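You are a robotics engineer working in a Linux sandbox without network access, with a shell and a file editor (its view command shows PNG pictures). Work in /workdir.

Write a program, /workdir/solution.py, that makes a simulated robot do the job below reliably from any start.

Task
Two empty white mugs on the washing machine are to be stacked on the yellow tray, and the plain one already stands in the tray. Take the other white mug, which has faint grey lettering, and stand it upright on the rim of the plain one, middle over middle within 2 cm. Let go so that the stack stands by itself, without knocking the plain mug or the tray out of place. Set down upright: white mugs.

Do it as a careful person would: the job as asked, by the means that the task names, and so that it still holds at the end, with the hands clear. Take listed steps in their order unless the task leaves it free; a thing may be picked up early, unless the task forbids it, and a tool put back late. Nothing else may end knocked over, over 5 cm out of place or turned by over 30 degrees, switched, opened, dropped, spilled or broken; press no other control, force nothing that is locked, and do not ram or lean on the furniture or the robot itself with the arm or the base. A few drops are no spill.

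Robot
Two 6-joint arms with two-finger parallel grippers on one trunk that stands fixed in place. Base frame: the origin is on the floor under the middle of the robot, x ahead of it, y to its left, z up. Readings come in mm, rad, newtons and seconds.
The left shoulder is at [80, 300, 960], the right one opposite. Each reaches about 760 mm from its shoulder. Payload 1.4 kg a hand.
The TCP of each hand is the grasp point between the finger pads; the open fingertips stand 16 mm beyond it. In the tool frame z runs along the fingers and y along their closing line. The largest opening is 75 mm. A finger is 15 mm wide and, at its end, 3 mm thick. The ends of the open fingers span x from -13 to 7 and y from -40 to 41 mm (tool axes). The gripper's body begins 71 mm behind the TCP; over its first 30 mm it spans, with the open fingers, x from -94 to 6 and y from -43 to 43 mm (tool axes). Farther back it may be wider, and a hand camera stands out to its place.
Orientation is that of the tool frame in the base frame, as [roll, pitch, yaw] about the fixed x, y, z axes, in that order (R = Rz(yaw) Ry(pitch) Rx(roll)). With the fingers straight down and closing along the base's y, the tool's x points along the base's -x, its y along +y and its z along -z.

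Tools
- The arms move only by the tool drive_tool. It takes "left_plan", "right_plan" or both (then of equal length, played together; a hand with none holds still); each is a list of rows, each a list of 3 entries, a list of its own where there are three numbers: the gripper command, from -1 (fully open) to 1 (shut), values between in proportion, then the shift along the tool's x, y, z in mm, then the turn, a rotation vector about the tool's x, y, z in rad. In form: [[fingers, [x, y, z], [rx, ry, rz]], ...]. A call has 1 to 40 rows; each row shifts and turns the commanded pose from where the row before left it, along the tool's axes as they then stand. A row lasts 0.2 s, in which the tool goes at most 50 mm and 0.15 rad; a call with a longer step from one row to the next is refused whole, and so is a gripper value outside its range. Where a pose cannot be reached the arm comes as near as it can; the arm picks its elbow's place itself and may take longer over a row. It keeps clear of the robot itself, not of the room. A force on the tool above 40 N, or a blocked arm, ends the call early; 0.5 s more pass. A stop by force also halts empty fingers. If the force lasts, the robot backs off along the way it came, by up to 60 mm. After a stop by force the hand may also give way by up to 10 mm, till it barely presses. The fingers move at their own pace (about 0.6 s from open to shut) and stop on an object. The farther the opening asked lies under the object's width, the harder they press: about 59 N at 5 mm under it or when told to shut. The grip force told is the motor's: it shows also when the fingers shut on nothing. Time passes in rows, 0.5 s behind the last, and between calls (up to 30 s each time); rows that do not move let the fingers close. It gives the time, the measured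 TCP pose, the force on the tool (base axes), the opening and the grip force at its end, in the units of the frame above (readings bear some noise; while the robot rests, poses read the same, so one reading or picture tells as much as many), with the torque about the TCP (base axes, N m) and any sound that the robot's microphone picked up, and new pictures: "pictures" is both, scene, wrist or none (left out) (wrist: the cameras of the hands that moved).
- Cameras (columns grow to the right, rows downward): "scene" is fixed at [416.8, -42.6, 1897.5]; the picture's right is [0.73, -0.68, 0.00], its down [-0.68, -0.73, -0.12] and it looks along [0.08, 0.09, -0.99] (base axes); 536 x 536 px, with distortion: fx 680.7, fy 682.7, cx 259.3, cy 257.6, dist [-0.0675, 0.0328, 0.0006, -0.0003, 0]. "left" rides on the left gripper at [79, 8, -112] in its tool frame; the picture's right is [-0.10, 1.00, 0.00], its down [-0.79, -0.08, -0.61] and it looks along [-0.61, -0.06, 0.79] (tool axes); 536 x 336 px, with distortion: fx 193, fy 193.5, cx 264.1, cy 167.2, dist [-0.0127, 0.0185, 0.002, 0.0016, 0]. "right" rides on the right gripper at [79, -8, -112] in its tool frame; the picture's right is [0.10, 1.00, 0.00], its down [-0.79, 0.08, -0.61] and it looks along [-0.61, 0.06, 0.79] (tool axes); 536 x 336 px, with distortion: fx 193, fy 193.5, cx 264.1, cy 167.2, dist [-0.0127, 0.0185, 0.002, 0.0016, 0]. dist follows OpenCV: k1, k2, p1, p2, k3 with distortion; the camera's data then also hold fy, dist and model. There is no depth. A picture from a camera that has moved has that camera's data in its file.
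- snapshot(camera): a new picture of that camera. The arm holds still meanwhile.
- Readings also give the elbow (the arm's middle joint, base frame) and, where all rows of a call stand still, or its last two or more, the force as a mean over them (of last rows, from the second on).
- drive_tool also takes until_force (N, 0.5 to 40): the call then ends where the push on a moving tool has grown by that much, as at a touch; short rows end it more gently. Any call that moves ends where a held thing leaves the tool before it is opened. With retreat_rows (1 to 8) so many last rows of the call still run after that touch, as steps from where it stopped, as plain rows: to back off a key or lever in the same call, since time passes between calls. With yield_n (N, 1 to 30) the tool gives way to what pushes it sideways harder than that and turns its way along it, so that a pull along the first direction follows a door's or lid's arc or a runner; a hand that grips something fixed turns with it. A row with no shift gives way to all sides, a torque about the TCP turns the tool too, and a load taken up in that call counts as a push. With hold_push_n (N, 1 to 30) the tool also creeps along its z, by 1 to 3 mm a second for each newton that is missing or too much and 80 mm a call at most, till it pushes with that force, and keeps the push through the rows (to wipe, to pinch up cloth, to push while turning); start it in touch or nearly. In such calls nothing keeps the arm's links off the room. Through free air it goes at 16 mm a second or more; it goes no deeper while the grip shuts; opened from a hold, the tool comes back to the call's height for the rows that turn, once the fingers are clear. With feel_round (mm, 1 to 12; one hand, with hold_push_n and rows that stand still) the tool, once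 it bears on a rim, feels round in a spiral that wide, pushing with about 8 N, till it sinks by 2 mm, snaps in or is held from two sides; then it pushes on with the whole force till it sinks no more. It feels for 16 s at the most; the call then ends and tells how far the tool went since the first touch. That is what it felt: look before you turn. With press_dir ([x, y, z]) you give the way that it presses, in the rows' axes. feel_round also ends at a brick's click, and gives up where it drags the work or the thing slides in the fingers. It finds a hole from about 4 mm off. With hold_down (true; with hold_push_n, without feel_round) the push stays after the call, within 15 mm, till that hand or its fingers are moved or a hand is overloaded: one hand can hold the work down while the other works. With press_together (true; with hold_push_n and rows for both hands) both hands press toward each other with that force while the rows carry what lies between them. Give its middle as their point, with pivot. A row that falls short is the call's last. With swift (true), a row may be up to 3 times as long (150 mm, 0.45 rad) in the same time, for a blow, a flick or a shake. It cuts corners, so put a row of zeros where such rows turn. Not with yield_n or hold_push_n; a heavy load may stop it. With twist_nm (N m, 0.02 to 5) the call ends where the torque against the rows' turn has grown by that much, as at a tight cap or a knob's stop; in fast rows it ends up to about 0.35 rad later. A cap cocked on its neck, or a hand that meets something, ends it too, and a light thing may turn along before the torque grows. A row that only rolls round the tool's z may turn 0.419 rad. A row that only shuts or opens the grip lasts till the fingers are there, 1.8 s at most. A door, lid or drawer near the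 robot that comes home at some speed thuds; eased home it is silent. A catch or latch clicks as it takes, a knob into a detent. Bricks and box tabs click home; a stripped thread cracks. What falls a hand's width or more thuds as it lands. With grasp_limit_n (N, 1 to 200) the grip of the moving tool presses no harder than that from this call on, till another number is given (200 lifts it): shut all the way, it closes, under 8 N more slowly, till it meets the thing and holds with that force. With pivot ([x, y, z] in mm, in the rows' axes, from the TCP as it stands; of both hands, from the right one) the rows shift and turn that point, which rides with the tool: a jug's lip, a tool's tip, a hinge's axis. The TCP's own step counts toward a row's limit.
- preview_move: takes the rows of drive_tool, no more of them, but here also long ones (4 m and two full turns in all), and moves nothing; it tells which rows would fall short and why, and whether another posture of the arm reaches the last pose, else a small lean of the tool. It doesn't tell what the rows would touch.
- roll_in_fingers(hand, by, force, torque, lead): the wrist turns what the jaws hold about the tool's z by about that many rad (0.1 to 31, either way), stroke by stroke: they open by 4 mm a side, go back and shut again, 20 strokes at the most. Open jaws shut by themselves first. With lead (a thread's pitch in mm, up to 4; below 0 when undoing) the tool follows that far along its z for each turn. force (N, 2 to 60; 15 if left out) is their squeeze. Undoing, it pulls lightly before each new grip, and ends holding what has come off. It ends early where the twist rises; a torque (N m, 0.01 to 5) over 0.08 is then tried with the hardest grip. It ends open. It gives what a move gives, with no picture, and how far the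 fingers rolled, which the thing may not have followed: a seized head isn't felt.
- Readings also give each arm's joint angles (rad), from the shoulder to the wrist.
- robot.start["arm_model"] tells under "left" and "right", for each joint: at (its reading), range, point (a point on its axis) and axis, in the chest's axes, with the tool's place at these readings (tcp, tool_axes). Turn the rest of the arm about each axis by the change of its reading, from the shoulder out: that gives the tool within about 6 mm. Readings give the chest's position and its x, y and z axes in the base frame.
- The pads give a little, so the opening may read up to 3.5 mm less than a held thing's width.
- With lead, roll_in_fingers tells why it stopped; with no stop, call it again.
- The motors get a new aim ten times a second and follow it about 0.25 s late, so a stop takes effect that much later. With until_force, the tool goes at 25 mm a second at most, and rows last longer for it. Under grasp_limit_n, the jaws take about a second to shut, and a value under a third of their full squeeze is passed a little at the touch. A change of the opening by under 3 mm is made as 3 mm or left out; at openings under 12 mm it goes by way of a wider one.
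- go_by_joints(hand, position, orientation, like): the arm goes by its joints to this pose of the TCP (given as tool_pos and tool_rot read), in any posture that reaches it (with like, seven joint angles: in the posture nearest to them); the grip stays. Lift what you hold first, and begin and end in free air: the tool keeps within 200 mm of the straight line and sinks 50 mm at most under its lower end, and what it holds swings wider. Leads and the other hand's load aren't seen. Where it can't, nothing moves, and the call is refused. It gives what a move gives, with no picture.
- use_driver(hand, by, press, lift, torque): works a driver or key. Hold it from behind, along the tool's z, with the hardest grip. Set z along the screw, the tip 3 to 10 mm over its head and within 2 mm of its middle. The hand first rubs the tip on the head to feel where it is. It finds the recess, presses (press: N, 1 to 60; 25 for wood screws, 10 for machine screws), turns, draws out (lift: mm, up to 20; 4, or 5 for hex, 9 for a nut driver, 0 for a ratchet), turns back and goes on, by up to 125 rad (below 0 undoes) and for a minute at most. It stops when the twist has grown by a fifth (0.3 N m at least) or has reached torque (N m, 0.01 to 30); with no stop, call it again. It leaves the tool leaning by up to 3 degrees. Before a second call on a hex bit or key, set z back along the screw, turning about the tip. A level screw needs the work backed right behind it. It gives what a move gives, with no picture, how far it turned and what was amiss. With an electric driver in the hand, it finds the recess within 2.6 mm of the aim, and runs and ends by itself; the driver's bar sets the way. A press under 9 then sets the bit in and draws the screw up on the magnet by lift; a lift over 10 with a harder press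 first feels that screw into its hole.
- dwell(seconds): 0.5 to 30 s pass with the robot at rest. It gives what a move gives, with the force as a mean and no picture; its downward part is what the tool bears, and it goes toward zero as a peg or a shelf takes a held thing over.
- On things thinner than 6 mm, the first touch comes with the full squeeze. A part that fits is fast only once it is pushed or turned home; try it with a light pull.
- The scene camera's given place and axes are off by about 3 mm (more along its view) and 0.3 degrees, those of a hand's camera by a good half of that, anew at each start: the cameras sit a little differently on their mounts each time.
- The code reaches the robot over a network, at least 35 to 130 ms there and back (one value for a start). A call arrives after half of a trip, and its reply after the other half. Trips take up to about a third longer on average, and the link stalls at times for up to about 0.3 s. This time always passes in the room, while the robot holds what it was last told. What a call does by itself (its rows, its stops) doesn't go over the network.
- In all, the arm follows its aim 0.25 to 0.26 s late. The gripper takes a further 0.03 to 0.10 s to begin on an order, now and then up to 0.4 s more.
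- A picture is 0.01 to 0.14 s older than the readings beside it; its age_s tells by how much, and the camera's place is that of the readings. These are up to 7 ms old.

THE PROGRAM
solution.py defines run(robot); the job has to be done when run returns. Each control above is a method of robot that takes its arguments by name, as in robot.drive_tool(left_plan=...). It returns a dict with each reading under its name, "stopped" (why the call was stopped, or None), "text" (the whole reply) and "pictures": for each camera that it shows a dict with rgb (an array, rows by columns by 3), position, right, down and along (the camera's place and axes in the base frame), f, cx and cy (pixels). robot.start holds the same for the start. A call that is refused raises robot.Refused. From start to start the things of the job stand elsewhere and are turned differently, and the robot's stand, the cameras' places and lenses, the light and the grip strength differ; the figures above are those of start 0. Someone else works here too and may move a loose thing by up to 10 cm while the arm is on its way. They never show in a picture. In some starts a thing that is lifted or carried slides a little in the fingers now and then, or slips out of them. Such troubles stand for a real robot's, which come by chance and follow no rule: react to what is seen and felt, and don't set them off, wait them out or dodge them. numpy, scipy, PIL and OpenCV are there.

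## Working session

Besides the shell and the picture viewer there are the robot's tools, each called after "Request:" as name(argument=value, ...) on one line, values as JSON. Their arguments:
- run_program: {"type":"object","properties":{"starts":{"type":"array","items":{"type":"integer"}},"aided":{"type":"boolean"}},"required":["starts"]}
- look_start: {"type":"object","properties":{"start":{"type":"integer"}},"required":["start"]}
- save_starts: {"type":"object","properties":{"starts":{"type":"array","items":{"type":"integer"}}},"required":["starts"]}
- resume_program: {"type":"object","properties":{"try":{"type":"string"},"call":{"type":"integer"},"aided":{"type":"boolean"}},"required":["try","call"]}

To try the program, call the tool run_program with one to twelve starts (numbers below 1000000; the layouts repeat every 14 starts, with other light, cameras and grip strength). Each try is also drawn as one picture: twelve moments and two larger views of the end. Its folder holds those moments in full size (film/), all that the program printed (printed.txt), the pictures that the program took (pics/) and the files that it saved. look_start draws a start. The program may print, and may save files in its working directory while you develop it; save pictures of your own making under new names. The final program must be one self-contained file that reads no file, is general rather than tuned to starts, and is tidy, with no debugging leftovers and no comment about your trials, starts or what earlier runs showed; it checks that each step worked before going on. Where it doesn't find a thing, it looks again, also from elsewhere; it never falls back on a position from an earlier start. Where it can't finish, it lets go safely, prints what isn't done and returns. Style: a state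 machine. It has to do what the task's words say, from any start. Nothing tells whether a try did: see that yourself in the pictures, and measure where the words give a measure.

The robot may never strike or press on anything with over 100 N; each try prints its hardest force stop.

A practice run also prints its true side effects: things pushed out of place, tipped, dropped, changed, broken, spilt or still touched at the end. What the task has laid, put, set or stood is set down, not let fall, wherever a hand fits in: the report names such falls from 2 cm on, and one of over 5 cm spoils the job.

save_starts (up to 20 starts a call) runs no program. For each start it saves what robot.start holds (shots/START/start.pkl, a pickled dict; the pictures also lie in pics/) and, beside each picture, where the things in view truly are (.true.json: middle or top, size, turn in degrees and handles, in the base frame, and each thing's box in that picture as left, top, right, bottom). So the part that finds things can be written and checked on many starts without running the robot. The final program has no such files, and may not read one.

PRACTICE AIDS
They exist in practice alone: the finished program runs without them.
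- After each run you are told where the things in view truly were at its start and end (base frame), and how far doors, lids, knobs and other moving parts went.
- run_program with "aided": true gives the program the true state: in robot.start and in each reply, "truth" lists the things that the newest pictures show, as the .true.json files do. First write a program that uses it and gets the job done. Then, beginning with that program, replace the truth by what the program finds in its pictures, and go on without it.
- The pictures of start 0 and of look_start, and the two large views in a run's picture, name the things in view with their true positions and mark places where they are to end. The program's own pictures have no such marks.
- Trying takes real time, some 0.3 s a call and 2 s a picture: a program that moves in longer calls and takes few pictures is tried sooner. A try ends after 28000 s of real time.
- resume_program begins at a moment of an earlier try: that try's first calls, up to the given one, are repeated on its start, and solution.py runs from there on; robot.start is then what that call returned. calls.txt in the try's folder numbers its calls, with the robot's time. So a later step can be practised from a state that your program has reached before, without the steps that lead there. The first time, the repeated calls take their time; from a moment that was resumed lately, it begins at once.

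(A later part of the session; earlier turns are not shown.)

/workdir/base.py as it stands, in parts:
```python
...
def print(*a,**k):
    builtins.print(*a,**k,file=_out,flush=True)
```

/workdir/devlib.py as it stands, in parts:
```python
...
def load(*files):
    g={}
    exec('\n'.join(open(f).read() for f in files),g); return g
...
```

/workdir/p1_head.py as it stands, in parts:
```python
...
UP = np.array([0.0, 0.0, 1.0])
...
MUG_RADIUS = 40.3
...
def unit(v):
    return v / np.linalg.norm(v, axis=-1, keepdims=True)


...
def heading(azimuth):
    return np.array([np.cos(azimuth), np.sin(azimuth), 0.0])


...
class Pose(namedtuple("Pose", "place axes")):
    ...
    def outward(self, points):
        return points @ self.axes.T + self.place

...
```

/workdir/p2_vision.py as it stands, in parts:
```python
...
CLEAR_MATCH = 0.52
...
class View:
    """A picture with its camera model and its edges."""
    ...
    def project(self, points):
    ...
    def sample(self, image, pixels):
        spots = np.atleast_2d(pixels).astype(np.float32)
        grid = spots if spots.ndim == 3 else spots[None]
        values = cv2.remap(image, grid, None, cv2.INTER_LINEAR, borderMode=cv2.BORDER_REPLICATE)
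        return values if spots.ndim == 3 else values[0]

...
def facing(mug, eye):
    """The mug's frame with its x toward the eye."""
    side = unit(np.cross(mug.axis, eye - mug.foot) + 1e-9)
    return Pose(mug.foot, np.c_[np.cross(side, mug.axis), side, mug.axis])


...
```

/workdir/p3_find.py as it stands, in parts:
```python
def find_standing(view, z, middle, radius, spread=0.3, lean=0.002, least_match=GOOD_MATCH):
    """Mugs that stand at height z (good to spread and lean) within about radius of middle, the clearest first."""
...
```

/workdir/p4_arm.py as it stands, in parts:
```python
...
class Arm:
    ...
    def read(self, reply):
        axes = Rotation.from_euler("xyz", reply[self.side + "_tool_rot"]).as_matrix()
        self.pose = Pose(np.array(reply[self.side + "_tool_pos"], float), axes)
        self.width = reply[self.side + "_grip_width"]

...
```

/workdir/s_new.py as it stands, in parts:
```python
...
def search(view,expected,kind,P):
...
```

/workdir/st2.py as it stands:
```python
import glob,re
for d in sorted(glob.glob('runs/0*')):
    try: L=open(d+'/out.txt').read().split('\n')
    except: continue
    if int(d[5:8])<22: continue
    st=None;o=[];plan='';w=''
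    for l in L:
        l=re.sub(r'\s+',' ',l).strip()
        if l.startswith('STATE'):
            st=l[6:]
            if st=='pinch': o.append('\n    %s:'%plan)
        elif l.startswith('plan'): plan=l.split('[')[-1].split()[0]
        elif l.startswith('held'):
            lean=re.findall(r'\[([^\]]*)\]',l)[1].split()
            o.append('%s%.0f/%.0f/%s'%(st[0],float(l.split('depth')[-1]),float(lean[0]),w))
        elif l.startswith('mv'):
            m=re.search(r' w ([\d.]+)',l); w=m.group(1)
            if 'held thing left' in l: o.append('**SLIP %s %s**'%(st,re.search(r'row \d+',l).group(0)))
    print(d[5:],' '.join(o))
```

```bash
cd /workdir; python3 st2.py | cut -c1-170
```

```text
022_start15 
    36.: p8/-1/6.2 l8/-0/6.2 c7/-0/6.2 **SLIP carry row 9** 
    50.: p19/-0/7.0 l19/-1/7.0 c19/-1/7.0 a19/-1/7.0 a19/-2/7.0 l19/-2/6.8
022_start4 
    56.: p19/0/5.9 l18/-0/5.7 c18/-1/5.7 a19/-1/5.7 a18/0/5.7 l19/-0/5.7
022_start8 
    39.: p10/0/7.6 l11/-3/6.9 **SLIP carry row 5** 
    39.: p8/2/6.9 l8/3/6.9 **SLIP carry row 3** 
    39.: 
    39.: p6/0/6.6 l6/0/6.6 c6/-4/5.9 a6/-4/5.9 a6/-4/5.9 l3/-9/4.6 a3/-9/4.6 a4/-10/4.6 l4/-10/4.6
023_start17 
    42.: p11/0/7.4 l15/-0/7.2
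023_start23 
    50.: p18/-1/7.0 l18/-3/7.0 
    50.: p17/-1/7.0 l17/-3/6.7 
    50.: p19/-1/7.0 l19/-2/7.0
023_start6 
    56.: p20/0/5.2 l21/-1/5.2 
    56.: p19/0/4.8 l19/-1/4.8 
    56.: p20/1/5.2 l20/-0/5.2
024_start54 
    50.: p18/-0/6.5 l19/-2/6.5 c18/-1/6.5 a18/-2/6.5 a18/-2/6.5 a18/-1/6.5 l18/-0/6.5
024_start55 
    50.: p17/-0/7.0 l17/-1/6.6 c17/-0/6.6 a18/-2/6.6 a18/-2/6.6 l17/-1/6.6
024_start56 
    33.: p5/-1/6.5 l5/-1/6.5 c6/-2/6.5 a6/-1/6.5 a6/-1/6.5 l6/-1/6.5
024_start57 
    56.: p22/0/5.2 
    56.: p20/-1/4.4 l20/-2/4.4 a20/-2/4.4 a21/-2/4.4 
    42.: p10/-1/6.8 l10/-1/6.8 c10/-1/6.8 a11/-2/6.8 a14/-1/6.8 l9/-0/6.4
024_start58 
    30.: p6/-0/7.3 l6/-0/7.3 c6/-2/7.0 a6/-2/7.0 a6/-2/7.0 l6/-3/7.0
024_start59 
    42.: p11/0/7.1 **SLIP lift row 7** 
    39.: p7/1/6.5 l5/-5/5.4 c5/-5/5.4 a4/-4/5.4 a4/-4/5.4 l4/-4/5.4
024_start60 
    50.: p15/0/6.4 l14/-0/6.4 c14/-1/6.4 a14/-0/6.4 a14/-0/6.4 l14/-0/6.4
024_start61 
    36.: p7/0/6.8 l7/-1/6.8 c4/1/6.2 a5/-3/6.2 a5/-2/6.2 l4/-0/6.2
024_start62 
    56.: p20/0/6.4 l20/-1/6.4 a20/-1/6.4 a20/-1/6.4 
    42.: p11/0/6.8 l11/-0/6.8 c14/-0/6.8 a11/-1/6.8 a11/0/6.8 l14/-1/6.8
024_start64 
    42.: p10/1/6.7 l10/-1/6.7 c11/-1/6.7 a11/-0/6.7 a10/0/6.7 a10/-0/6.7 l10/0/6.7
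024_start67 
    36.: p8/-1/7.4 l9/-3/6.7 c8/-3/6.7 a4/-8/5.3 a4/-9/5.3 l1/-13/5.1 a2/-14/5.1 a2/-15/5.1 a2/-15/5.1 l-2/-17/4.6 a-6/-19/3.9 a-7/-20/3.9 
    42.: p10/-1/5.3 l10/-1/5.3 c10/-1/5.3 a14/-1/5.3 a11/-1/5.3 l10/-1/5.3
024_start70 
    33.: p8/-1/7.0 l8/-1/7.0 c8/-1/7.0 a9/-2/7.0 a8/-1/7.0 l8/-1/7.0
025_start57 
    42.: p12/-1/7.2 **SLIP lift row 8** 
    46.: p14/-0/6.8 l13/-1/6.8 c13/-0/6.8 a13/-0/6.8 a14/-0/6.8 l13/-1/6.8
025_start58 
    56.: p21/-0/5.2 l21/-2/5.2 a21/-1/5.2 a17/-2/4.2 
    50.: p18/-0/5.9 l19/-1/5.9 c16/-3/5.2 a17/-6/4.5 a17/-7/4.5 l17/-7/4.5
025_start67 
    36.: 
    36.: p3/-1/5.3 **SLIP lift row 8** 
    36.: p7/-1/6.0 l7/-1/6.0 c7/-1/6.0 a8/-2/6.0 a8/-1/6.0 l7/-1/6.0
025_start72 
    56.: p20/-0/5.3 l20/-1/5.3 a20/-2/5.3 a20/-1/5.3 
    56.: p20/1/6.3 l19/0/6.3 c19/0/6.3 a20/-1/6.3 a20/-1/6.3 l20/-0/6.3
026_start11 
    36.: p6/-1/6.5 **SLIP lift row 8** 
    36.: p8/-1/6.7 **SLIP lift row 8** 
    36.: p6/-0/6.3 l6/-0/6.3 c6/-0/6.3 a7/-3/6.3 a7/-3/6.3 l6/-0/6.3 a8/-3/6.3 a7/-3/6.3 l7/-1/6.3 a7/-3/6.3 a6/-1/6.3 l7/-1/6.3 a7/-3/6.3 a6/-1/6.3 
    36.: 
    36.: p4/-1/6.1 l6/-3/6.1 c2/-3/5.5 a2/-3/5.5 a2/-3/5.5 l2/-3/5.5
026_start13 
    50.: p16/-0/6.6 l16/-2/6.6 c17/-2/6.6 a17/-5/5.9 a17/-5/5.9 l16/-3/5.9 a15/-4/5.9 a16/-5/5.9 l16/-3/5.9 a15/-7/5.9 a14/-6/5.9 l15/-5/5.9 a15/-9/5.6 
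    56.: p20/0/6.3 l21/-1/6.3 a21/-1/6.3 a21/-1/6.3 
    46.: p13/-1/6.3 l12/-1/6.3 c13/-1/6.3 a13/-1/6.3 a13/-1/6.3 l13/-1/6.3
026_start4 
    56.: p20/-0/6.1 l19/-1/6.1 c18/-4/5.9 a16/-6/5.7 a16/-6/5.7 l16/-6/5.7 a16/-6/5.7 a17/-6/5.7 l17/-6/5.5 a16/-6/5.5 a17/-6/5.5 l17/-5/5.5 a10/-8/5.5 
    56.: p22/-0/6.8 l9/-2/5.3 c8/-2/5.1 a9/-1/5.1 a9/-2/5.1 l9/-1/5.1
026_start58 
    56.: p20/-0/5.2 l20/-2/5.2 a18/-2/4.5 a18/-2/4.5 
    50.: p18/-1/5.9 l18/-0/5.9 c19/-2/5.9 a18/-2/5.9 a18/-2/5.9 l19/-2/5.9 a19/-2/5.9 a18/-2/5.9 l19/-2/5.9 a19/-2/5.9 a18/-2/5.9 l19/-2/5.9 a19/-2/5.9 a19/-2/5.9 
    50.: p16/0/5.9 l18/-1/5.9 c17/-2/5.9 a17/-4/4.9 a18/-5/4.9 l18/-5/4.9
026_start67 
    36.: p7/-2/7.1 l7/-5/6.2 c9/-4/6.2 a8/-5/6.2 a8/-5/6.2 l8/-4/6.2 a7/-5/6.2 a10/-5/6.2 l7/-3/6.2 a8/-5/6.2 a8/-4/6.2 a9/-4/6.2 a7/-4/6.2 l7/-2/6.2 a9/-5/6.2 a7/-4/6.2 
    36.: p8/-1/7.1 l8/-2/6.7 c9/-4/6.7 a6/-7/6.2 a5/-7/6.2 l6/-7/6.2
026_start8 
    39.: 
    39.: p4/1/6.3 l5/-1/6.3 c5/-0/6.3 a5/-1/6.3 a5/-1/6.3 l5/-1/6.3 a5/-1/6.3 a5/-1/6.3 l5/-1/6.3 a5/-1/6.3 a6/-2/6.3 l5/-1/6.3 a5/-1/6.3 
    39.: p8/2/6.9 l9/-1/6.9 c8/2/6.9 a8/0/6.9 a8/0/6.9 l8/2/6.9
027_start73 
    42.: p10/-2/5.7 l10/-0/5.7 c11/-2/5.7 a10/-2/5.7 a11/-3/5.7 l11/-3/5.7
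027_start74 
    50.: p17/-0/6.6 l-6/14/1.4 **SLIP put_back row 6** 
    56.: p21/0/6.4 l21/-1/6.4 a21/-1/6.4 a21/0/6.4 
    46.: p14/-0/6.8 l14/-2/6.6 c12/-4/5.9 a5/-8/5.0 a5/-8/5.0 f4/-8/5.0 a5/-8/5.0 a5/-8/5.0 l5/-8/5.0
027_start75 
    56.: p21/0/5.8 l22/-1/5.8 **SLIP carry row 5** 
    46.: p15/-1/6.1 l15/-1/6.1 c16/-1/6.1 a14/-3/5.4 a14/-3/5.4 l16/-5/5.4
027_start76 
    33.: p4/2/5.0 l4/1/5.0 c5/0/5.0 a5/1/5.0 a4/-0/5.0 l4/-0/5.0
027_start77 
    56.: p22/-0/6.3 l22/-1/6.3 a22/-1/6.3 a21/0/6.3 
    50.: p16/0/6.0 l16/1/6.0 c15/0/6.0 a15/0/6.0 a16/-1/6.0 l16/-1/6.0
027_start78 
    39.: 
    39.: p7/-0/6.5 l8/-2/6.5 c7/-2/6.5 a8/-2/6.5 a8/-2/6.5 l8/-2/6.5
027_start79 
    50.: p18/-0/6.7 l18/-1/6.7 c18/-0/6.7 a18/-1/6.7 a18/-1/6.7 l18/-1/6.7
027_start80 
    42.: p12/-0/6.9 **SLIP lift row 8** 
    42.: p12/-2/6.6 l12/-1/6.6 c10/-4/6.0 a8/-7/5.1 a9/-8/5.1 l10/-9/5.1
027_start81 
    36.: p8/0/7.1 l8/-0/7.1 c10/-2/7.1 a9/-1/7.1 a8/-0/7.1 l8/-0/7.1
027_start84 
    33.: p5/1/6.4 **SLIP lift row 7** 
    33.: p7/-2/7.0 l8/-4/7.0 c7/-2/7.0 a8/-4/7.0 a8/-4/7.0 a7/-3/7.0 l5/-4/6.4
027_start85 
    56.: p20/1/6.2 l20/-1/6.2 a20/-1/6.2 a19/1/6.2 
    56.: p20/0/6.4 l20/-1/6.4 a20/-1/6.4 a20/-1/6.4 
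    46.: p15/-1/7.1 l15/-2/6.9 c16/-2/6.9 a16/-2/6.9 a16/-2/6.9 l16/-3/6.7
027_start89 
    46.: p15/-0/7.0 l15/-0/7.0 c15/-0/7.0 a15/-1/7.0 a15/-1/7.0 l15/-0/7.0
028_start73 
    39.: p9/-1/6.1 l10/-3/6.1 
    42.: p14/-1/6.5 l12/-0/6.5 c12/1/6.5 
    42.: p10/-1/6.5 l10/0/6.5 c11/-1/6.5 a10/-2/6.5 a10/-2/6.5 l10/-1/6.5
028_start76 
    56.: p20/-1/5.0 l19/1/5.0 
    56.: p21/1/5.9 l21/1/5.9 a22/-0/5.9 a22/-1/5.9 
    56.: p19/-1/5.9 l19/-1/5.9 c19/-1/5.9 
    56.: p19/-2/4.6 l18/-2/4.6 c18/-2/4.6 a19/-3/4.6 a19/-3/4.6 l19/-2/4.6
028_start78 
    39.: p12/-0/7.8 l11/0/7.6 
    36.: p7/0/6.8 l8/-2/6.8 c7/-0/6.8 
    36.: p8/0/7.2 l10/-3/7.2 c8/0/7.2 a7/2/7.0 a9/-1/7.0 a9/-2/7.0 l9/-1/7.0
028_start79 
    50.: p16/-0/6.7 **SLIP lift row 8** 
    50.: p16/-0/7.0 l15/-3/6.2 
    50.: p16/1/7.3 l16/0/7.3 c16/-3/6.4 
    50.: p15/-0/6.4 **SLIP lift row 8**
028_start84 
    33.: p8/-1/7.1 l8/-3/7.1 
    33.: 
    33.: p3/-1/6.4 l4/-3/6.4 c3/-0/6.4 
    33.: p4/-0/6.6 **SLIP lift row 8** 
    33.: p5/-1/6.2 **SLIP lift row 8** 
    30.: p7/0/7.1 l6/0/7.1 c7/-0/7.1 a5/-6/5.7 a5/-5/5.7 a5/-5/5.7 a5/-5/5.7 
    33.: p5/-0/6.9 l5/-1/6.9 c5/-0/6.9 a2/-6/5.9 a3/-6/5.9 l3/-6/5.9
029_start110 
    56.: p22/0/6.2 **SLIP lift row 7** 
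    56.: p19/0/5.3 l19/-1/5.3 c19/0/5.3 a19/-1/5.3 a19/-1/5.3 l18/-1/4.8
029_start17 
    42.: 
    42.: p11/-1/7.2 l10/-1/7.2 c10/0/7.2 a11/-1/7.2 a11/-1/7.2 l10/-1/7.2
029_start79 
    50.: p16/-1/7.0 **SLIP lift row 9** 
    50.: p17/-2/6.4 **SLIP lift row 9** 
    50.: p19/0/6.7 l18/0/6.7 c18/0/6.7 a18/0/6.7 a18/0/6.7 l19/0/6.7
029_start82 
    50.: p19/-1/7.0 l-6/4/1.8 
    50.: p16/-1/6.5 l2/-2/5.1 **SLIP carry row 6**
029_start87 
    39.: p8/-1/6.4 l8/-1/6.4 c8/-0/6.4 a8/-2/6.4 a8/-2/6.4 a8/-1/6.4 l9/-2/6.4
029_start92 
    39.: 
    39.: p10/-0/6.4 l8/-2/6.4 c8/-2/6.4 a7/-0/6.4 a7/-0/6.4 l7/0/6.4
029_start93 
    50.: p17/-0/7.0 l16/-1/7.0 c17/-1/7.0 a17/-1/7.0 a17/-2/7.0 l18/-2/6.9
029_start96 
    50.: p16/-1/6.2 l16/-2/6.2 **SLIP carry row 4** 
    50.: p16/-2/6.5 l16/-2/6.2 c16/-4/6.2 a17/-5/6.2 a17/-5/6.2 l17/-4/6.2
```

```bash
cd /workdir; cat p2_vision.py p3_find.py
```

```text
# ------------------------------------------------------------------ vision

ANY_EDGE, DARK_INSIDE, LIGHT_INSIDE = 0, 1, 2
CLEAR_MATCH = 0.52
GOOD_MATCH = 0.42
FAIR_MATCH = 0.36  # enough where a mug is just where it was expected
Outline = namedtuple("Outline", "points along kind weight")
Fit = namedtuple("Fit", "mug match seen")


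class View:
    """A picture with its camera model and its edges."""

    DIRECTIONS = 24
    BORDER = 64

    def __init__(self, picture):
        self.rgb = np.asarray(picture["rgb"])
        self.height, self.width = self.rgb.shape[:2]
        self.eye = np.array(picture["position"], float)
        self.axes = np.array([picture[k] for k in ("right", "down", "along")], float).T
        self.focal = np.array([picture["f"], picture.get("fy", picture["f"])], float)
        self.centre = np.array([picture["cx"], picture["cy"]], float)
        self.dist = np.array(picture.get("dist", np.zeros(5)), float)
        self.hidden = np.zeros((self.height, self.width), np.uint8)

        smooth = cv2.GaussianBlur(self.rgb.astype(np.float32), (0, 0), 0.8)
        light = smooth.mean(axis=2)
        self.white = np.percentile(light, 85)
        self.light = light / self.white
        self.smooth = smooth / self.white
        root = np.sqrt(self.smooth + 0.05)
        tones = np.dstack([root.mean(axis=2),
                           0.6 * (root[..., 0] - root[..., 1]),
                           0.6 * (root[..., :2].mean(axis=2) - root[..., 2])])
        self.gx = cv2.Sobel(tones, cv2.CV_32F, 1, 0, scale=0.125)
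        self.gy = cv2.Sobel(tones, cv2.CV_32F, 0, 1, scale=0.125)
        self.energy = (self.gx ** 2 + self.gy ** 2).sum(axis=2)
        self.grain = max(2.5 * np.sqrt(np.percentile(self.energy, 30)), 0.004)
        self.maps = {}

    def project(self, points):
        local = (points - self.eye) @ self.axes
        depth = np.maximum(local[..., 2], 1.0)
        x, y = np.clip(local[..., 0] / depth, -4, 4), np.clip(local[..., 1] / depth, -4, 4)
        k1, k2, p1, p2, k3 = self.dist
        r2 = x * x + y * y
        gain = 1 + r2 * (k1 + r2 * (k2 + r2 * k3))
        bent = np.stack([x * gain + 2 * p1 * x * y + p2 * (r2 + 2 * x * x),
                         y * gain + p1 * (r2 + 2 * y * y) + 2 * p2 * x * y], axis=-1)
        return bent * self.focal + self.centre

    def rays(self, pixels):
        matrix = np.diag([*self.focal, 1.0])
        matrix[:2, 2] = self.centre
        flat = cv2.undistortPoints(np.reshape(pixels, (-1, 1, 2)).astype(float), matrix, self.dist)[:, 0]
        return unit(np.c_[flat, np.ones(len(flat))] @ self.axes.T)

    def on_level(self, pixels, z):
        rays = self.rays(pixels)
        return self.eye + rays * ((z - self.eye[2]) / rays[:, 2:])

    def sample(self, image, pixels):
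        spots = np.atleast_2d(pixels).astype(np.float32)
        grid = spots if spots.ndim == 3 else spots[None]
        values = cv2.remap(image, grid, None, cv2.INTER_LINEAR, borderMode=cv2.BORDER_REPLICATE)
        return values if spots.ndim == 3 else values[0]

    def shows(self, pixels):
        inside = np.all((pixels > 2) & (pixels < [self.width - 3, self.height - 3]), axis=-1)
        return inside & (self.sample(self.hidden, pixels) == 0)

    def without(self, solids):
        """The same view with convex solids (each a set of points) marked as hiding what is behind."""
        other = object.__new__(View)
        other.__dict__.update(self.__dict__, hidden=self.hidden.copy())
        for solid in solids:
            hull = cv2.convexHull(np.round(self.project(solid)).astype(np.int32))
            cv2.fillConvexPoly(other.hidden, hull, 1)
        return other

    def response(self, kind, direction):
        """How much each pixel is like an edge of this kind and direction, 0 to 1, with a border."""
        if kind == LIGHT_INSIDE:
            kind, direction = DARK_INSIDE, (direction + self.DIRECTIONS // 2) % self.DIRECTIONS
        if kind == ANY_EDGE:
            direction %= self.DIRECTIONS // 2
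        if (kind, direction) not in self.maps:
            cos, sin = heading(2 * np.pi * direction / self.DIRECTIONS)[:2].astype(np.float32)
            across = self.gx * cos + self.gy * sin
            power = (across ** 2).sum(axis=2)
            likeness = power / (power + 4 * (self.energy - power) + 2 * self.grain ** 2)
            if kind == DARK_INSIDE:
                likeness *= across[..., 0] > 0
            self.maps[kind, direction] = np.pad(likeness.astype(np.float32), self.BORDER)
        return self.maps[kind, direction]


def outline(mug, eye):
    """Points on the edges of a mug that a camera at eye sees, in the mug's own axes (x toward the eye)."""
    sight = eye - mug.foot
    height = sight @ mug.axis
    away = max(np.linalg.norm(sight - height * mug.axis), MUG_RADIUS + 0.5)
    graze = np.arccos(MUG_RADIUS / away)
    parts = []

    def arc(radius, z, angles, kind, weight):
        cos, sin, zero = np.cos(angles), np.sin(angles), np.zeros(len(angles))
        parts.append((np.c_[radius * cos, radius * sin, zero + z], np.c_[-sin, cos, zero], zero + kind, zero + weight))

    ring = wrap(np.arange(40) * np.pi / 20)
    near = np.abs(ring) < graze
    look_down = (height - MUG_HEIGHT) / away
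    if look_down > 0.05:
        arc(MUG_RADIUS, MUG_HEIGHT, ring[~near], ANY_EDGE, 1.0)
        arc(MUG_BORE, MUG_HEIGHT, ring[near], DARK_INSIDE, 1.0)
    else:
        arc(MUG_RADIUS, MUG_HEIGHT, ring[near], ANY_EDGE, 1.0)
    if look_down > 0.25:
        arc(MUG_BORE, MUG_HEIGHT, ring[~near], DARK_INSIDE, 0.5)
        share = (MUG_HEIGHT - MUG_FLOOR) / (height - MUG_FLOOR)
        at_rim = np.hypot(MUG_BORE * np.cos(ring) * (1 - share) + away * share, MUG_BORE * np.sin(ring) * (1 - share))
        arc(MUG_BORE, MUG_FLOOR, ring[at_rim < MUG_BORE - 3], DARK_INSIDE, 1.0)
    if height > 0:
        arc(MUG_RADIUS, 0.0, ring[near], ANY_EDGE, 1.0)
    count = int(18 * away / np.linalg.norm(sight))
    for sign in (1, -1):
        z = np.linspace(6, MUG_HEIGHT - 6, count)
        edge = MUG_RADIUS * heading(sign * graze)
        parts.append((edge + np.outer(z, UP), np.tile(-sign * UP, (count, 1)), np.full(count, ANY_EDGE), np.ones(count)))
    points, along, kind, weight = (np.concatenate(column) for column in zip(*parts))
    return Outline(points, along, kind.astype(int), weight)


def facing(mug, eye):
    """The mug's frame with its x toward the eye."""
    side = unit(np.cross(mug.axis, eye - mug.foot) + 1e-9)
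    return Pose(mug.foot, np.c_[np.cross(side, mug.axis), side, mug.axis])


def draw(view, mug, shape):
    """Pixels and outward normals of an outline."""
    frame = facing(mug, view.eye)
    pixels = view.project(frame.outward(shape.points))
    along = unit(view.project(frame.outward(shape.points + shape.along)) - pixels + 1e-9)
    return pixels, np.c_[-along[:, 1], along[:, 0]]


def slide_outline(view, mug, reach):
    """Slide the mug's outline over the picture by up to reach pixels: the best score and its shift."""
    shape = outline(mug, view.eye)
    pixels, normals = draw(view, mug, shape)
    shown = view.shows(pixels)
    directions = np.round(np.arctan2(normals[:, 1], normals[:, 0]) * View.DIRECTIONS / (2 * np.pi)).astype(int)
    corners = np.round(pixels).astype(int) + View.BORDER - reach
    size = 2 * reach + 1
    total = np.zeros((size, size), np.float32)
    for i in np.flatnonzero(shown):
        x, y = corners[i]
        total += shape.weight[i] * view.response(shape.kind[i], directions[i] % View.DIRECTIONS)[y:y + size, x:x + size]
    y, x = np.unravel_index(np.argmax(total), total.shape)
    return total[y, x] / (shape.weight[shown].sum() + 10), np.array([x - reach, y - reach], float)


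def nearest_edges(view, pixels, normals, kind, reach):
    """For each outline point the way along its normal to the likeliest edge, and how clear that edge is."""
    steps = np.arange(-reach - 0.5, reach + 0.6, 0.5)
    spots = pixels[:, None] + steps[None, :, None] * normals[:, None]
    gx, gy = view.sample(view.gx, spots), view.sample(view.gy, spots)
    across = gx * normals[:, 0, None, None] + gy * normals[:, 1, None, None]
    power = (across ** 2).sum(axis=2)
    aslant = np.maximum((gx ** 2 + gy ** 2).sum(axis=2) - power, 0)
    clear = power / (power + 4 * aslant + view.grain ** 2)
    clear *= (kind[:, None] == ANY_EDGE) | (across[..., 0] > 0)
    size = np.sqrt(power)
    before, here, after = size[:, :-2], size[:, 1:-1], size[:, 2:]
    clear = clear[:, 1:-1] * ((here >= before) & (here > after))
    offsets = steps[1:-1] + 0.25 * (after - before) / np.maximum(2 * here - before - after, 1e-9) * (clear > 0)
    best = np.argmax(clear * np.exp(-(offsets / reach) ** 2), axis=1)
    rows = np.arange(len(pixels))
    return offsets[rows, best], clear[rows, best]


def refine(view, mug, expected, spread, lean):
    """Fit a mug's pose to the edges near its outline.

    It is drawn toward the expected pose, which is good to spread (mm along x, y, z) and lean (rad).
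    """
    scale = np.array([*spread, lean, lean])
    for reach in (4, 3, 3, 2, 2, 2):
        shape = outline(mug, view.eye)
        pixels, normals = draw(view, mug, shape)
        shown = view.shows(pixels)
        offsets, clear = nearest_edges(view, pixels, normals, shape.kind, reach)
        cross = mug.cross_axes()

        def moved(by):
            return mug.nudged(by[:3], by[3:] @ cross)

        probes = np.array([0.2, 0.2, 0.2, 0.002, 0.002])
        slopes = np.array([((draw(view, moved(probe), shape)[0] - pixels) * normals).sum(axis=1)
                           for probe in np.diag(probes)]).T / probes
        pull = np.r_[expected.foot - mug.foot, cross @ expected.axis]
        change = np.zeros(5)
        for _ in range(4):
            misses = (offsets - slopes @ change) / (0.35 * reach)
            weights = shown * shape.weight * clear / (1 + misses ** 2) ** 2
            change = np.linalg.solve(slopes.T @ (slopes * weights[:, None]) + np.diag(scale ** -2.0),
                                     slopes.T @ (weights * offsets) + pull / scale ** 2)
        mug = moved(change)
    agree = clear * np.exp(-((offsets - slopes @ change) / 1.2) ** 2)
    seen = (shape.weight * shown).sum()
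    return Fit(mug, (agree * shape.weight * shown).sum() / (seen + 5), seen / shape.weight.sum())


def find_standing(view, z, middle, radius, spread=0.3, lean=0.002, least_match=GOOD_MATCH):
    """Mugs that stand at height z (good to spread and lean) within about radius of middle, the clearest first."""
    cell = 60.0
    steps = np.arange(-(radius // cell), radius // cell + 1) * cell
    found = []
    for dx in steps:
        for dy in steps:
            guess = upright(middle + np.array([dx, dy, 0]), z)
            waist = guess.foot + 0.5 * MUG_HEIGHT * UP
            reach = int(0.75 * cell * view.focal[0] / np.linalg.norm(waist - view.eye))
            score, shift = slide_outline(view, guess, min(reach, View.BORDER))
            if score > 0.3:
                found.append((score, swung(view, guess, shift) if spread > 1 else
                              upright(view.on_level(view.project(waist) + shift, waist[2])[0], z)))
    fits = []
    for _, guess in sorted(found, key=lambda entry: -entry[0])[:14]:
        if all(apart(guess.foot, fit.mug.foot) > 4 for fit in fits):
            fits.append(refine(view, guess, guess, (20, 20, spread), lean))
    mugs = []
    for fit in sorted(fits, key=lambda fit: -fit.match):
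        alone = all(apart(fit.mug.foot, other.foot) > 1.8 * MUG_RADIUS for other in mugs)
        if fit.match > least_match and alone and looks_like_mug(view, fit.mug):
            mugs.append(fit.mug)
    return mugs


def swung(view, mug, shift):
    """The mug turned about the camera so that its image moves by shift."""
    waist = mug.foot + 0.5 * MUG_HEIGHT * mug.axis
    return mug.turned(view.eye, turn_between(waist - view.eye, view.rays(view.project(waist) + shift)[0]))


def track(view, expected, reach, spread, lean, leans=(0.0,), depths=(0.0,)):
    """Fit a mug that lies within reach pixels of where it is expected, trying several leans and distances."""
    waist = expected.foot + 0.5 * MUG_HEIGHT * expected.axis
    sight = unit(waist - view.eye)
    cross = expected.cross_axes()
    guesses = []
    for depth, lean_a, lean_b in product(depths, leans, leans):
        axis = unit(expected.axis + np.array([lean_a, lean_b]) @ cross)
        guess = Mug(waist + depth * sight - 0.5 * MUG_HEIGHT * axis, axis)
        score, shift = slide_outline(view, guess, reach)
        guesses.append((score, swung(view, guess, shift)))
    guesses.sort(key=lambda entry: -entry[0])
    fits = [refine(view, guess, expected, spread, lean) for _, guess in guesses[:5]]
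    return max(fits, key=lambda fit: fit.match)


def track_near(view, guesses):
    """The mug in a hand camera's view, or None. It is expected at the first guess: elsewhere it has to match better."""
    expected = guesses[0]

    def merit(fit):
        surprise = max(np.linalg.norm(fit.mug.foot - expected.foot), np.linalg.norm(fit.mug.rim - expected.rim))
        return fit.match - (GOOD_MATCH - FAIR_MATCH) * np.clip(surprise / 8 - 1, 0, 1)

    best = track(view, expected, 8, (10, 10, 10), 0.06, (-0.035, 0, 0.035), (-8, 0, 8))
    for guess in guesses:
        if merit(best) > CLEAR_MATCH:
            break
        wide = track(view, guess, 26, (20, 20, 20), 0.12, (-0.07, 0, 0.07), np.linspace(-22, 22, 5))
        best = max(best, wide, key=merit)
    dbg_fit("hand", best, expected)
    return best.mug if merit(best) > FAIR_MATCH else None


def looks_like_mug(view, mug):
    """Whether the rim is pale and, where the camera looks in deep enough, the inside much darker."""
    frame = facing(mug, view.eye)
    rim = view.project(frame.outward(0.5 * (MUG_RADIUS + MUG_BORE) * circle(24) + MUG_HEIGHT * UP))
    bore = view.project(frame.outward(box((20, 26), (-10, 0, 10), (MUG_HEIGHT,))))
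    rim = rim[view.shows(rim)]
    if len(rim) < 6:
        return False
    pale = np.median(view.sample(view.light, rim))
    shallow = unit(view.eye - mug.rim)[2] < 0.85
    return pale > 0.42 and (shallow or view.sample(view.light, bore).min() < 0.65 * pale)


def tray_round(view, mug):
    """The share of a ring about the mug's foot that has the tray's colour."""
    red, green, blue = view.sample(view.smooth, view.project(mug.foot + 62 * circle(36))).T
    return np.mean((blue < 0.5 * green) & (green > 0.62 * red) & (green < 1.1 * red) & (red > 0.2))


def tone_against(view, mug):
    """The picture's colours, with the white of the mug's rim as 1."""
    rim = mug.rim + 0.5 * (MUG_RADIUS + MUG_BORE) * circle(36)
    return view.smooth / np.median(view.sample(view.smooth, view.project(rim)), axis=0)


def handle_direction(view, mug):
    """The azimuth of a standing mug's handle: a white thing beside it with two parallel edges that soon end."""
    outward = circle(120)
    clear = view.without([mug_solid(mug, 1.0)])

    def edge(out, radius, z, side):
        pixels = view.project(mug.foot + np.outer(radius, out) + np.outer(z, mug.axis) + side * np.cross(UP, out))
        along = np.gradient(pixels, axis=0)
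        normals = unit(np.c_[-along[:, 1], along[:, 0]] + 1e-9)
        offsets, clarity = nearest_edges(view, pixels, normals, np.full(len(z), ANY_EDGE), 2)
        return clarity * np.exp(-(offsets / 1.5) ** 2) * clear.shows(pixels)

    bow = np.linspace(-0.6, 1.25, 12)
    edges = []
    for out in outward:
        left, right = (edge(out, MUG_RADIUS + 4 + 29 * np.cos(bow), 50 + 33 * np.sin(bow), side) for side in (-5, 5))
        beyond = [edge(out, HANDLE_REACH + np.linspace(10, 26, 5), np.full(5, 66.0), side) for side in (-5, 5)]
        edges.append(np.sqrt((left + 0.05) * (right + 0.05)).mean() * (1 - np.mean(beyond)))
    edges = 2 * np.array(edges) + np.roll(edges, 1) + np.roll(edges, -1)

    tone = tone_against(view, mug)
    white = (tone.min(axis=2) > 0.45) & (np.ptp(tone, axis=2) < 0.14 * tone.mean(axis=2))
    usable = cv2.erode(white.astype(np.uint8), np.ones((3, 3))) * (view.without([mug_solid(mug, 3.0)]).hidden == 0)
    gain = usable / np.sqrt(view.energy + (2 * view.grain) ** 2)
    gx, gy = view.gx[..., 0] * gain, view.gy[..., 0] * gain
    xx, xy, yy = (cv2.GaussianBlur(part.astype(np.float32), (0, 0), 3.0) for part in (gx * gx, gx * gy, gy * gy))
    corners = (xx + yy) / 2 - np.hypot((xx - yy) / 2, xy)
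    corners = view.sample(corners, view.project(mug.foot + 62 * outward + 68 * mug.axis))
    return azimuth_of(outward[np.argmax(edges ** 2 * (corners + 1e-4))])


def mug_solid(mug, margin):
    ring = circle(24)[:, :2] @ mug.cross_axes() * (MUG_RADIUS + margin)
    return np.concatenate([mug.foot - margin * mug.axis + ring, mug.rim + margin * mug.axis + ring])
```

```bash
cd /workdir; cat > st5.py <<'EOF'
import glob,re,numpy as np
def nums(s): return np.array([float(x) for x in re.findall(r'-?\d+\.?\d*',s)])
rel=[]
for d in sorted(glob.glob('runs/0*')):
    try: L=open(d+'/out.txt').read().split('\n')
    except: continue
    if int(d[5:8])<15: continue
    first=True; slip=None; last=None; st=None; plan=None; tool=None
    for l in L:
        l=re.sub(r'\s+',' ',l).strip()
        if l.startswith('STATE'): st=l[6:]
        if l.startswith('plan'): plan=l
        if l.startswith('mv'):
            p=nums(re.findall(r'\[([^\]]*)\]',l)[0])
            if 'held thing left' in l: slip=(st,re.search(r'row \d+',l).group(0),tool,p)
            tool=p
            if st=='pinch': pin=p
        if l.startswith('survey'):
            b=re.findall(r'\[([^\]]*)\]',l)
            if len(b)==2:
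                pl,le=nums(b[0]),nums(b[1])
                if first: rel.append((le-pl)[:2]); first=False
            else: le=None
            if slip:
                m=re.search(r'(left|right) (-?1) \[([^\]]*)\]',plan)
                side=int(m.group(2)); pitch,pick,place=nums(m.group(3))
                dirn=side*np.array([-np.sin(np.radians(pick)),np.cos(np.radians(pick))])
                at=last[:2]+(slip[3]-pin)[:2]
                print(d[5:],slip[0],slip[1],'pitch',pitch,'rise %.0f'%(slip[3][2]-pin[2]),'from',np.round((last-pl)[:2]),'toolshift',np.round((slip[3]-pin)[:2]),'dir',np.round(dirn,1),'moved',None if le is None else np.round((le-last)[:2]), '' if le is None else 'along %.0f'%((le[:2]-at)@dirn))
                slip=None
            if le is not None: last=le
rel=np.array(rel); print(np.percentile(rel[:,0],[0,10,50,90,100]),np.percentile(abs(rel[:,1]),[0,10,50,90,100]),(rel[:,1]>0).mean())
EOF
python3 st5.py
```

```text
022_start15 carry row 9 pitch 36.0 rise 179 from [ -33. -308.] toolshift [ 38. 216.] dir [-0.8 -0.6] moved [-50. 124.] along 124
022_start8 carry row 5 pitch 39.0 rise 138 from [-117. -234.] toolshift [ 3. -1.] dir [0.6 0.8] moved [18. 29.] along 33
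022_start8 carry row 3 pitch 39.0 rise 110 from [ -99. -206.] toolshift [ 1. -3.] dir [0.4 0.9] moved [ 5. 14.] along 17
024_start59 lift row 7 pitch 42.0 rise 64 from [  24. -197.] toolshift [ 7. -0.] dir [0.4 0.9] moved [12. 12.] along 14
025_start57 lift row 8 pitch 42.0 rise 62 from [ -97. -298.] toolshift [-2.  1.] dir [0.5 0.8] moved [28. 55.] along 61
025_start67 lift row 8 pitch 36.0 rise 59 from [ -47. -268.] toolshift [ 3. -0.] dir [0.6 0.8] moved [-10.   3.] along -4
026_start11 lift row 8 pitch 36.0 rise 54 from [ -46. -268.] toolshift [ 4. -1.] dir [0.6 0.8] moved [0. 4.] along 3
026_start11 lift row 8 pitch 36.0 rise 65 from [ -46. -264.] toolshift [1. 1.] dir [0.6 0.8] moved [23. 32.] along 38
027_start74 put_back row 6 pitch 50.0 rise 85 from [-120. -271.] toolshift [-10.   4.] dir [0.5 0.9] moved [ 5. 43.] along 42
027_start75 carry row 5 pitch 56.0 rise 79 from [ -39. -282.] toolshift [28. 84.] dir [ 0.3 -1. ] moved [17. 25.] along 54
027_start80 lift row 8 pitch 42.0 rise 79 from [-105. -273.] toolshift [ 2. -4.] dir [0.5 0.9] moved [33. 44.] along 57
027_start84 lift row 7 pitch 33.0 rise 62 from [ -37. -229.] toolshift [ 5. -3.] dir [0.6 0.8] moved [ 2. -1.] along 0
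028_start79 lift row 8 pitch 50.0 rise 65 from [  24. -197.] toolshift [-1.  1.] dir [0.4 0.9] moved [ 6. 16.] along 16
028_start79 lift row 8 pitch 50.0 rise 70 from [  30. -178.] toolshift [-1.  1.] dir [0.4 0.9] moved None 
028_start84 lift row 8 pitch 33.0 rise 60 from [ -35. -228.] toolshift [ 2. -3.] dir [0.2 1. ] moved [2. 7.] along 10
028_start84 lift row 8 pitch 33.0 rise 42 from [ -33. -221.] toolshift [ 2. -1.] dir [0.2 1. ] moved [4. 9.] along 10
029_start110 lift row 7 pitch 56.0 rise 64 from [  -9. -179.] toolshift [ -5. -25.] dir [0.6 0.8] moved [ 0. -6.] along 19
029_start79 lift row 9 pitch 50.0 rise 48 from [  24. -197.] toolshift [-20. -12.] dir [0.4 0.9] moved [-4. 12.] along 28
029_start79 lift row 9 pitch 50.0 rise 78 from [  19. -186.] toolshift [-14. -30.] dir [0.2 1. ] moved [-6.  3.] along 34
029_start82 carry row 6 pitch 50.0 rise 185 from [-106. -228.] toolshift [0. 0.] dir [-0.8 -0.6] moved None 
029_start96 carry row 4 pitch 50.0 rise 130 from [ -73. -203.] toolshift [ -2. -28.] dir [0.5 0.9] moved [23. 26.] along 59
[-140.8  -103.06  -20.9    24.9    46.  ] [178.4  197.3  229.1  322.14 332.7 ] 0.0
```

View /workdir/runs/029_start82/pics/089_right.png

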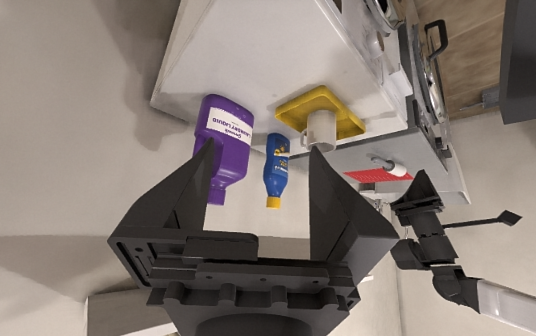

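```bash
cd /workdir; ls shots | head -60 | tr '\n' ' '; python3 - <<'EOF'
import json,glob
for s in range(14):
    f=glob.glob(f'shots/{s}/pics/*scene*.true.json')
    if not f: continue
    T=json.load(open(f[0]))
    T=T if isinstance(T,list) else T.get('things',T)
    print(s,[(t['name'][:22],[round(v) for v in (t.get('middle') or t.get('top'))][:2],t.get('turned')) for t in T if any(k in t['name'] for k in ('mug','tray','power','dial','drawer','deterg','liquid')) and 'goal' not in t['name']])
EOF
```

```text
0 1 10 11 12 13 14 15 16 17 18 19 2 20 21 22 23 24 25 26 27 28 29 3 30 31 32 33 34 35 36 37 38 39 4 5 6 7 8 9 Traceback (most recent call last):
  File "<stdin>", line 7, in <module>
TypeError: 'NoneType' object is not iterable
```

```bash
cd /workdir; ls shots/1/pics; head -c 900 shots/1/pics/*scene*.true.json
```

```text
000_left.json
000_left.png
000_left.true.json
000_right.json
000_right.png
000_right.true.json
000_scene.json
000_scene.png
000_scene.true.json
{"time_s": 0.0, "things": [{"name": "wrapped mug blank", "centre": [484.0, -225.0, 898.0], "size": [81.0, 115.0, 97.0], "yaw": 90.0, "tilt": 0, "foot_top_z": [850.0, 947.0], "box": [373, 253, 440, 336]}, {"name": "plain mug", "centre": [517.0, 80.0, 902.0], "size": [81.0, 115.0, 97.0], "yaw": 90.0, "tilt": 0, "foot_top_z": [854.0, 951.0], "box": [186, 195, 241, 277]}, {"name": "washing machine start button", "centre": [334.0, -255.0, 760.0], "handles": [[332.0, -255.0, 760.0]], "moves": "slides", "axis": [1.0, 0.0, 0.0], "now": -0.0, "shut_open": [0.0, 2.0], "box": [391, 407, 401, 412]}, {"name": "washing machine soap drawer", "centre": [417.0, 186.0, 770.0], "handles": [[312.0, 190.0, 751.0]], "moves": "slides", "axis": [-1.0, 0.0, 0.0], "now": 0.0, "shut_open": [0.0, 200.0], "box": [65, 324, 197, 376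]}, {"name": "tumble dryer start button", "centre": [314.0, 385.0, 760.0], "handles": [
```

```bash
cd /workdir; python3 - <<'EOF'
import json,glob
for s in range(14):
    f=glob.glob(f'shots/{s}/pics/*scene*.true.json')
    T=json.load(open(f[0]))['things']
    print(s,[(t['name'][-14:],[round(v) for v in t['centre']][:2],t.get('yaw')) for t in T if any(k in t['name'] for k in ('mug','tray','machine power','deterg','liquid'))])
EOF
```

```text
0 [('pped mug blank', [582, -97], 90.0), ('plain mug', [617, 130], 90.0), ('e power button', [434, -100], None), ('shed work tray', [600, 130], -180.0)]
1 [('pped mug blank', [484, -225], 90.0), ('plain mug', [517, 80], 90.0), ('e power button', [334, -150], None), ('shed work tray', [500, 80], -180.0), ('ndry detergent', [690, -120], -90.0)]
2 [('pped mug blank', [562, -200], 90.0), ('plain mug', [517, 130], 90.0), ('shed work tray', [500, 130], -180.0), ('e power button', [334, -100], None), ('ndry detergent', [690, -70], -90.0)]
3 [('pped mug blank', [591, -67], 90.0), ('plain mug', [567, 130], 90.0), ('shed work tray', [550, 130], -180.0), ('e power button', [384, -100], None), ('ndry detergent', [740, -70], -90.0)]
4 [('pped mug blank', [399, -141], 90.0), ('plain mug', [517, 130], 90.0), ('shed work tray', [500, 130], -180.0), ('e power button', [334, -100], None), ('ndry detergent', [690, -70], -90.0)]
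5 [('pped mug blank', [480, -152], 90.0), ('plain mug', [517, 130], 90.0), ('shed work tray', [500, 130], -180.0), ('e power button', [334, -100], None), ('ndry detergent', [690, -70], -90.0)]
6 [('pped mug blank', [535, -192], 90.0), ('plain mug', [517, 130], 90.0), ('shed work tray', [500, 130], -180.0), ('e power button', [334, -100], None), ('ndry detergent', [690, -70], -90.0)]
7 [('pped mug blank', [380, -169], 90.0), ('plain mug', [517, 80], 90.0), ('e power button', [334, -150], None), ('shed work tray', [500, 80], -180.0), ('ndry detergent', [690, -120], -90.0)]
8 [('pped mug blank', [546, -137], 90.0), ('plain mug', [567, 80], 90.0), ('e power button', [384, -150], None), ('shed work tray', [550, 80], -180.0), ('ndry detergent', [740, -120], -90.0)]
9 [('pped mug blank', [542, -67], 90.0), ('plain mug', [517, 130], 90.0), ('shed work tray', [500, 130], -180.0), ('e power button', [334, -100], None), ('ndry detergent', [690, -70], -90.0)]
10 [('pped mug blank', [465, -190], 91.0), ('plain mug', [567, 80], 90.0), ('e power button', [384, -150], None), ('shed work tray', [550, 80], -180.0), ('ndry detergent', [740, -120], -90.0)]
11 [('pped mug blank', [572, -87], 90.0), ('plain mug', [617, 180], 90.0), ('shed work tray', [600, 180], -180.0), ('e power button', [434, -50], None)]
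12 [('pped mug blank', [508, -48], 90.0), ('plain mug', [517, 130], 90.0), ('shed work tray', [500, 130], -180.0), ('e power button', [334, -100], None), ('ndry detergent', [690, -70], -90.0)]
13 [('pped mug blank', [419, -178], 90.0), ('plain mug', [517, 80], 90.0), ('e power button', [334, -150], None), ('shed work tray', [500, 80], -180.0), ('ndry detergent', [690, -120], -90.0)]
```

```bash
cd /workdir; cat devlib.py build.sh clean.sh; grep -l "STATE look_around" runs/*/out.txt; cat sh.py
```

```text
import pickle,json,cv2,numpy as np,glob,time
from mont import mont
np.set_printoptions(precision=1,suppress=True,linewidth=200)
def load(*files):
    g={}
    exec('\n'.join(open(f).read() for f in files),g); return g
def tmug(things,name,g):
    t=[t for t in things if t['name']==name]
    if not t: return None
    t=t[0];a=np.radians(t['yaw']-90)
    return g['Mug'](np.array([t['centre'][0]-17*np.cos(a),t['centre'][1]-17*np.sin(a),t['centre'][2]-48.3]),g['UP'])
def overlay(g,view,mugs,z=4,size=None,flip=False):
    im=cv2.resize(view.rgb[:,:,::-1],None,fx=z,fy=z,interpolation=cv2.INTER_CUBIC)
    h=cv2.resize(view.hidden,None,fx=z,fy=z,interpolation=cv2.INTER_NEAREST)>0
    im[h]=(im[h]*0.75+[50,0,0]).astype(np.uint8)
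    P=[]
    for m,col in zip(mugs,[(0,255,0),(0,0,255),(255,255,0),(255,0,255)]):
        sh=g['outline'](m,view.eye);px,n=g['draw'](view,m,sh);P.append(px)
        for p,nn in zip(px,n):
            q=(p+.5)*z-.5
            cv2.circle(im,(int(q[0]),int(q[1])),1 if z<4 else 2,col,-1)
    if size:
        c=(P[0].min(0)+P[0].max(0))/2*z
        im=cv2.getRectSubPix(im,(size[0]*z,size[1]*z),tuple(map(float,c)))
    return im[::-1,::-1].copy() if flip else im
#!/bin/bash
# dev build with logging; extra files are appended before the wrapper
cat p1_head.py p0_dbg.py p2_vision.py p3_find.py p4_arm.py p5_plan.py p6_job.py "$@" p9_dbg.py > solution.py
#!/bin/bash
# final build: no logging
cat p1_head.py p2_vision.py p3_find.py p4_arm.py p5_plan.py p6_job.py | grep -v -E '^\s*dbg[a-z_]*\(' > solution.py
python3 -c "import ast,sys; ast.parse(open('solution.py').read()); print('ok')"
grep -n dbg solution.py; wc -l solution.py
runs/012_start17/out.txt
runs/012_start18/out.txt
runs/016_start23/out.txt
runs/022_start15/out.txt
runs/022_start4/out.txt
runs/022_start8/out.txt
runs/023_start17/out.txt
runs/023_start23/out.txt
runs/023_start6/out.txt
runs/028_start79/out.txt
runs/029_start82/out.txt
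# usage: sh.py rundir idx,idx,... [zoom]
import sys
from devlib import *
g=load('p1_head.py','p2_vision.py','p3_find.py');globals().update(g)
ims=[]
for a in sys.argv[1:]:
    d,ii=a.split(':');L=pickle.load(open(glob.glob('runs/'+d)[0]+'/log.pkl','rb'))
    for i in map(int,ii.split(',')):
        e=L[i];v=View(e['pic']);M=[Mug(*f[1]) for f in e['fits']]
        if e['cam']=='scene': im=overlay(g,v,M,3,(178,112)) if M else cv2.resize(overlay(g,v,M,1)[50:386],(536,336))
        else: im=overlay(g,v,M,1,None,True)
        cv2.putText(im,'%s %d %s %s'%(d,i,e['state'],' '.join('%.2f'%f[3] for f in e['fits'])),(5,20),0,.6,(0,255,0),2);ims.append(im)
mont(ims,3,'m1.png')
```

```bash
cd /workdir; cat > t_look.py <<'EOF'
from devlib import *
g=load('p1_head.py','p2_vision.py','p3_find.py');g['dbg_fit']=lambda *a:None;globals().update(g)
WM=np.array([520.,0,0])
for d in sorted(glob.glob('runs/02[2389]*'))+glob.glob('runs/016_start23'):
    try: L=pickle.load(open(d+'/log.pkl','rb'))
    except: continue
    n=0
    for i,e in enumerate(L):
        if e['state']!='look_around': continue
        n+=1
        if n>6: break
        v=View(e['pic'])
        for m in find_standing(v,860,WM,300,20,0.08,CLEAR_MATCH):
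            fr=facing(m,v.eye)
            wall=np.array([MUG_RADIUS*heading(a)+z*UP for a in (-0.7,0,0.7) for z in (25,40,55,70,85)])
            c=v.sample(v.smooth,v.project(fr.outward(wall)))
            s=np.ptp(c,axis=1)/c.mean(axis=1)
            print(d[5:],i,e['cam'],m.foot,'down %.2f'%unit(v.eye-m.rim)[2],np.round(np.percentile(s,[50,75,100]),2).tolist())
EOF
python3 t_look.py
```

```text
022_start15 1 left [496.9  76.7 856.3] down 0.50 [0.26, 0.3, 0.34]
022_start15 1 left [ 442.1 -219.8  842.4] down 0.36 [0.12, 0.13, 0.13]
022_start4 1 left [492.6 118.9 851.2] down 0.54 [0.15, 0.17, 0.21]
022_start4 1 left [ 361.9 -143.   851.2] down 0.41 [0.05, 0.06, 0.07]
022_start8 1 left [574.   64.2 909.6] down 0.35 [0.27, 0.33, 0.42]
022_start8 2 right [ 523.1 -134.3  847.8] down 0.53 [0.11, 0.12, 0.13]
022_start8 2 right [537.5  69.1 867.6] down 0.38 [0.23, 0.26, 0.32]
023_start17 8 left [564.5 125.4 875.5] down 0.45 [0.23, 0.25, 0.39]
023_start17 9 right [570.  134.5 857.9] down 0.35 [0.24, 0.26, 0.32]
023_start17 11 left [563.2 126.  876. ] down 0.40 [0.23, 0.27, 0.35]
023_start17 12 right [577.1 141.7 852.2] down 0.31 [0.24, 0.27, 0.32]
023_start17 14 left [560.  126.2 876.6] down 0.35 [0.22, 0.26, 0.32]
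023_start17 15 right [574.8 135.8 855.3] down 0.27 [0.27, 0.28, 0.34]
023_start17 15 right [635.6 225.7 826. ] down 0.27 [0.24, 0.28, 0.31]
023_start23 22 left [506.6 132.2 855.1] down 0.54 [0.2, 0.24, 0.28]
023_start23 25 left [506.5 130.8 854.6] down 0.49 [0.22, 0.28, 0.34]
023_start23 28 left [505.2 131.7 855.8] down 0.43 [0.29, 0.32, 0.42]
023_start6 22 left [502.3 127.9 860.5] down 0.53 [0.09, 0.12, 0.16]
023_start6 25 left [501.8 128.7 861.3] down 0.48 [0.1, 0.16, 0.23]
023_start6 28 left [501.5 128.9 861.5] down 0.43 [0.15, 0.18, 0.31]
028_start79 31 left [499.4 135.  856.5] down 0.54 [0.25, 0.28, 0.32]
028_start79 34 left [500.1 134.9 855.8] down 0.50 [0.25, 0.3, 0.35]
028_start79 37 left [498.8 132.9 856. ] down 0.44 [0.33, 0.36, 0.47]
029_start82 18 left [493.7 130.3 853.9] down 0.55 [0.16, 0.2, 0.23]
029_start82 19 right [478.9 145.9 837.9] down 0.40 [0.2, 0.24, 0.26]
029_start82 22 left [494.  129.  853.7] down 0.54 [0.17, 0.2, 0.24]
029_start82 23 right [477.3 142.5 840.1] down 0.40 [0.2, 0.23, 0.28]
029_start82 25 left [493.9 131.2 855. ] down 0.50 [0.17, 0.22, 0.27]
029_start82 26 right [479.9 144.2 837.9] down 0.36 [0.25, 0.26, 0.29]
016_start23 9 left [503.5 134.8 850.5] down 0.39 [0.28, 0.33, 0.39]
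016_start23 12 left [504.1 133.7 850. ] down 0.38 [0.28, 0.33, 0.39]
016_start23 14 left [504.  134.9 850.2] down 0.38 [0.28, 0.33, 0.42]
016_start23 16 left [502.9 135.4 850.5] down 0.39 [0.29, 0.32, 0.38]
```

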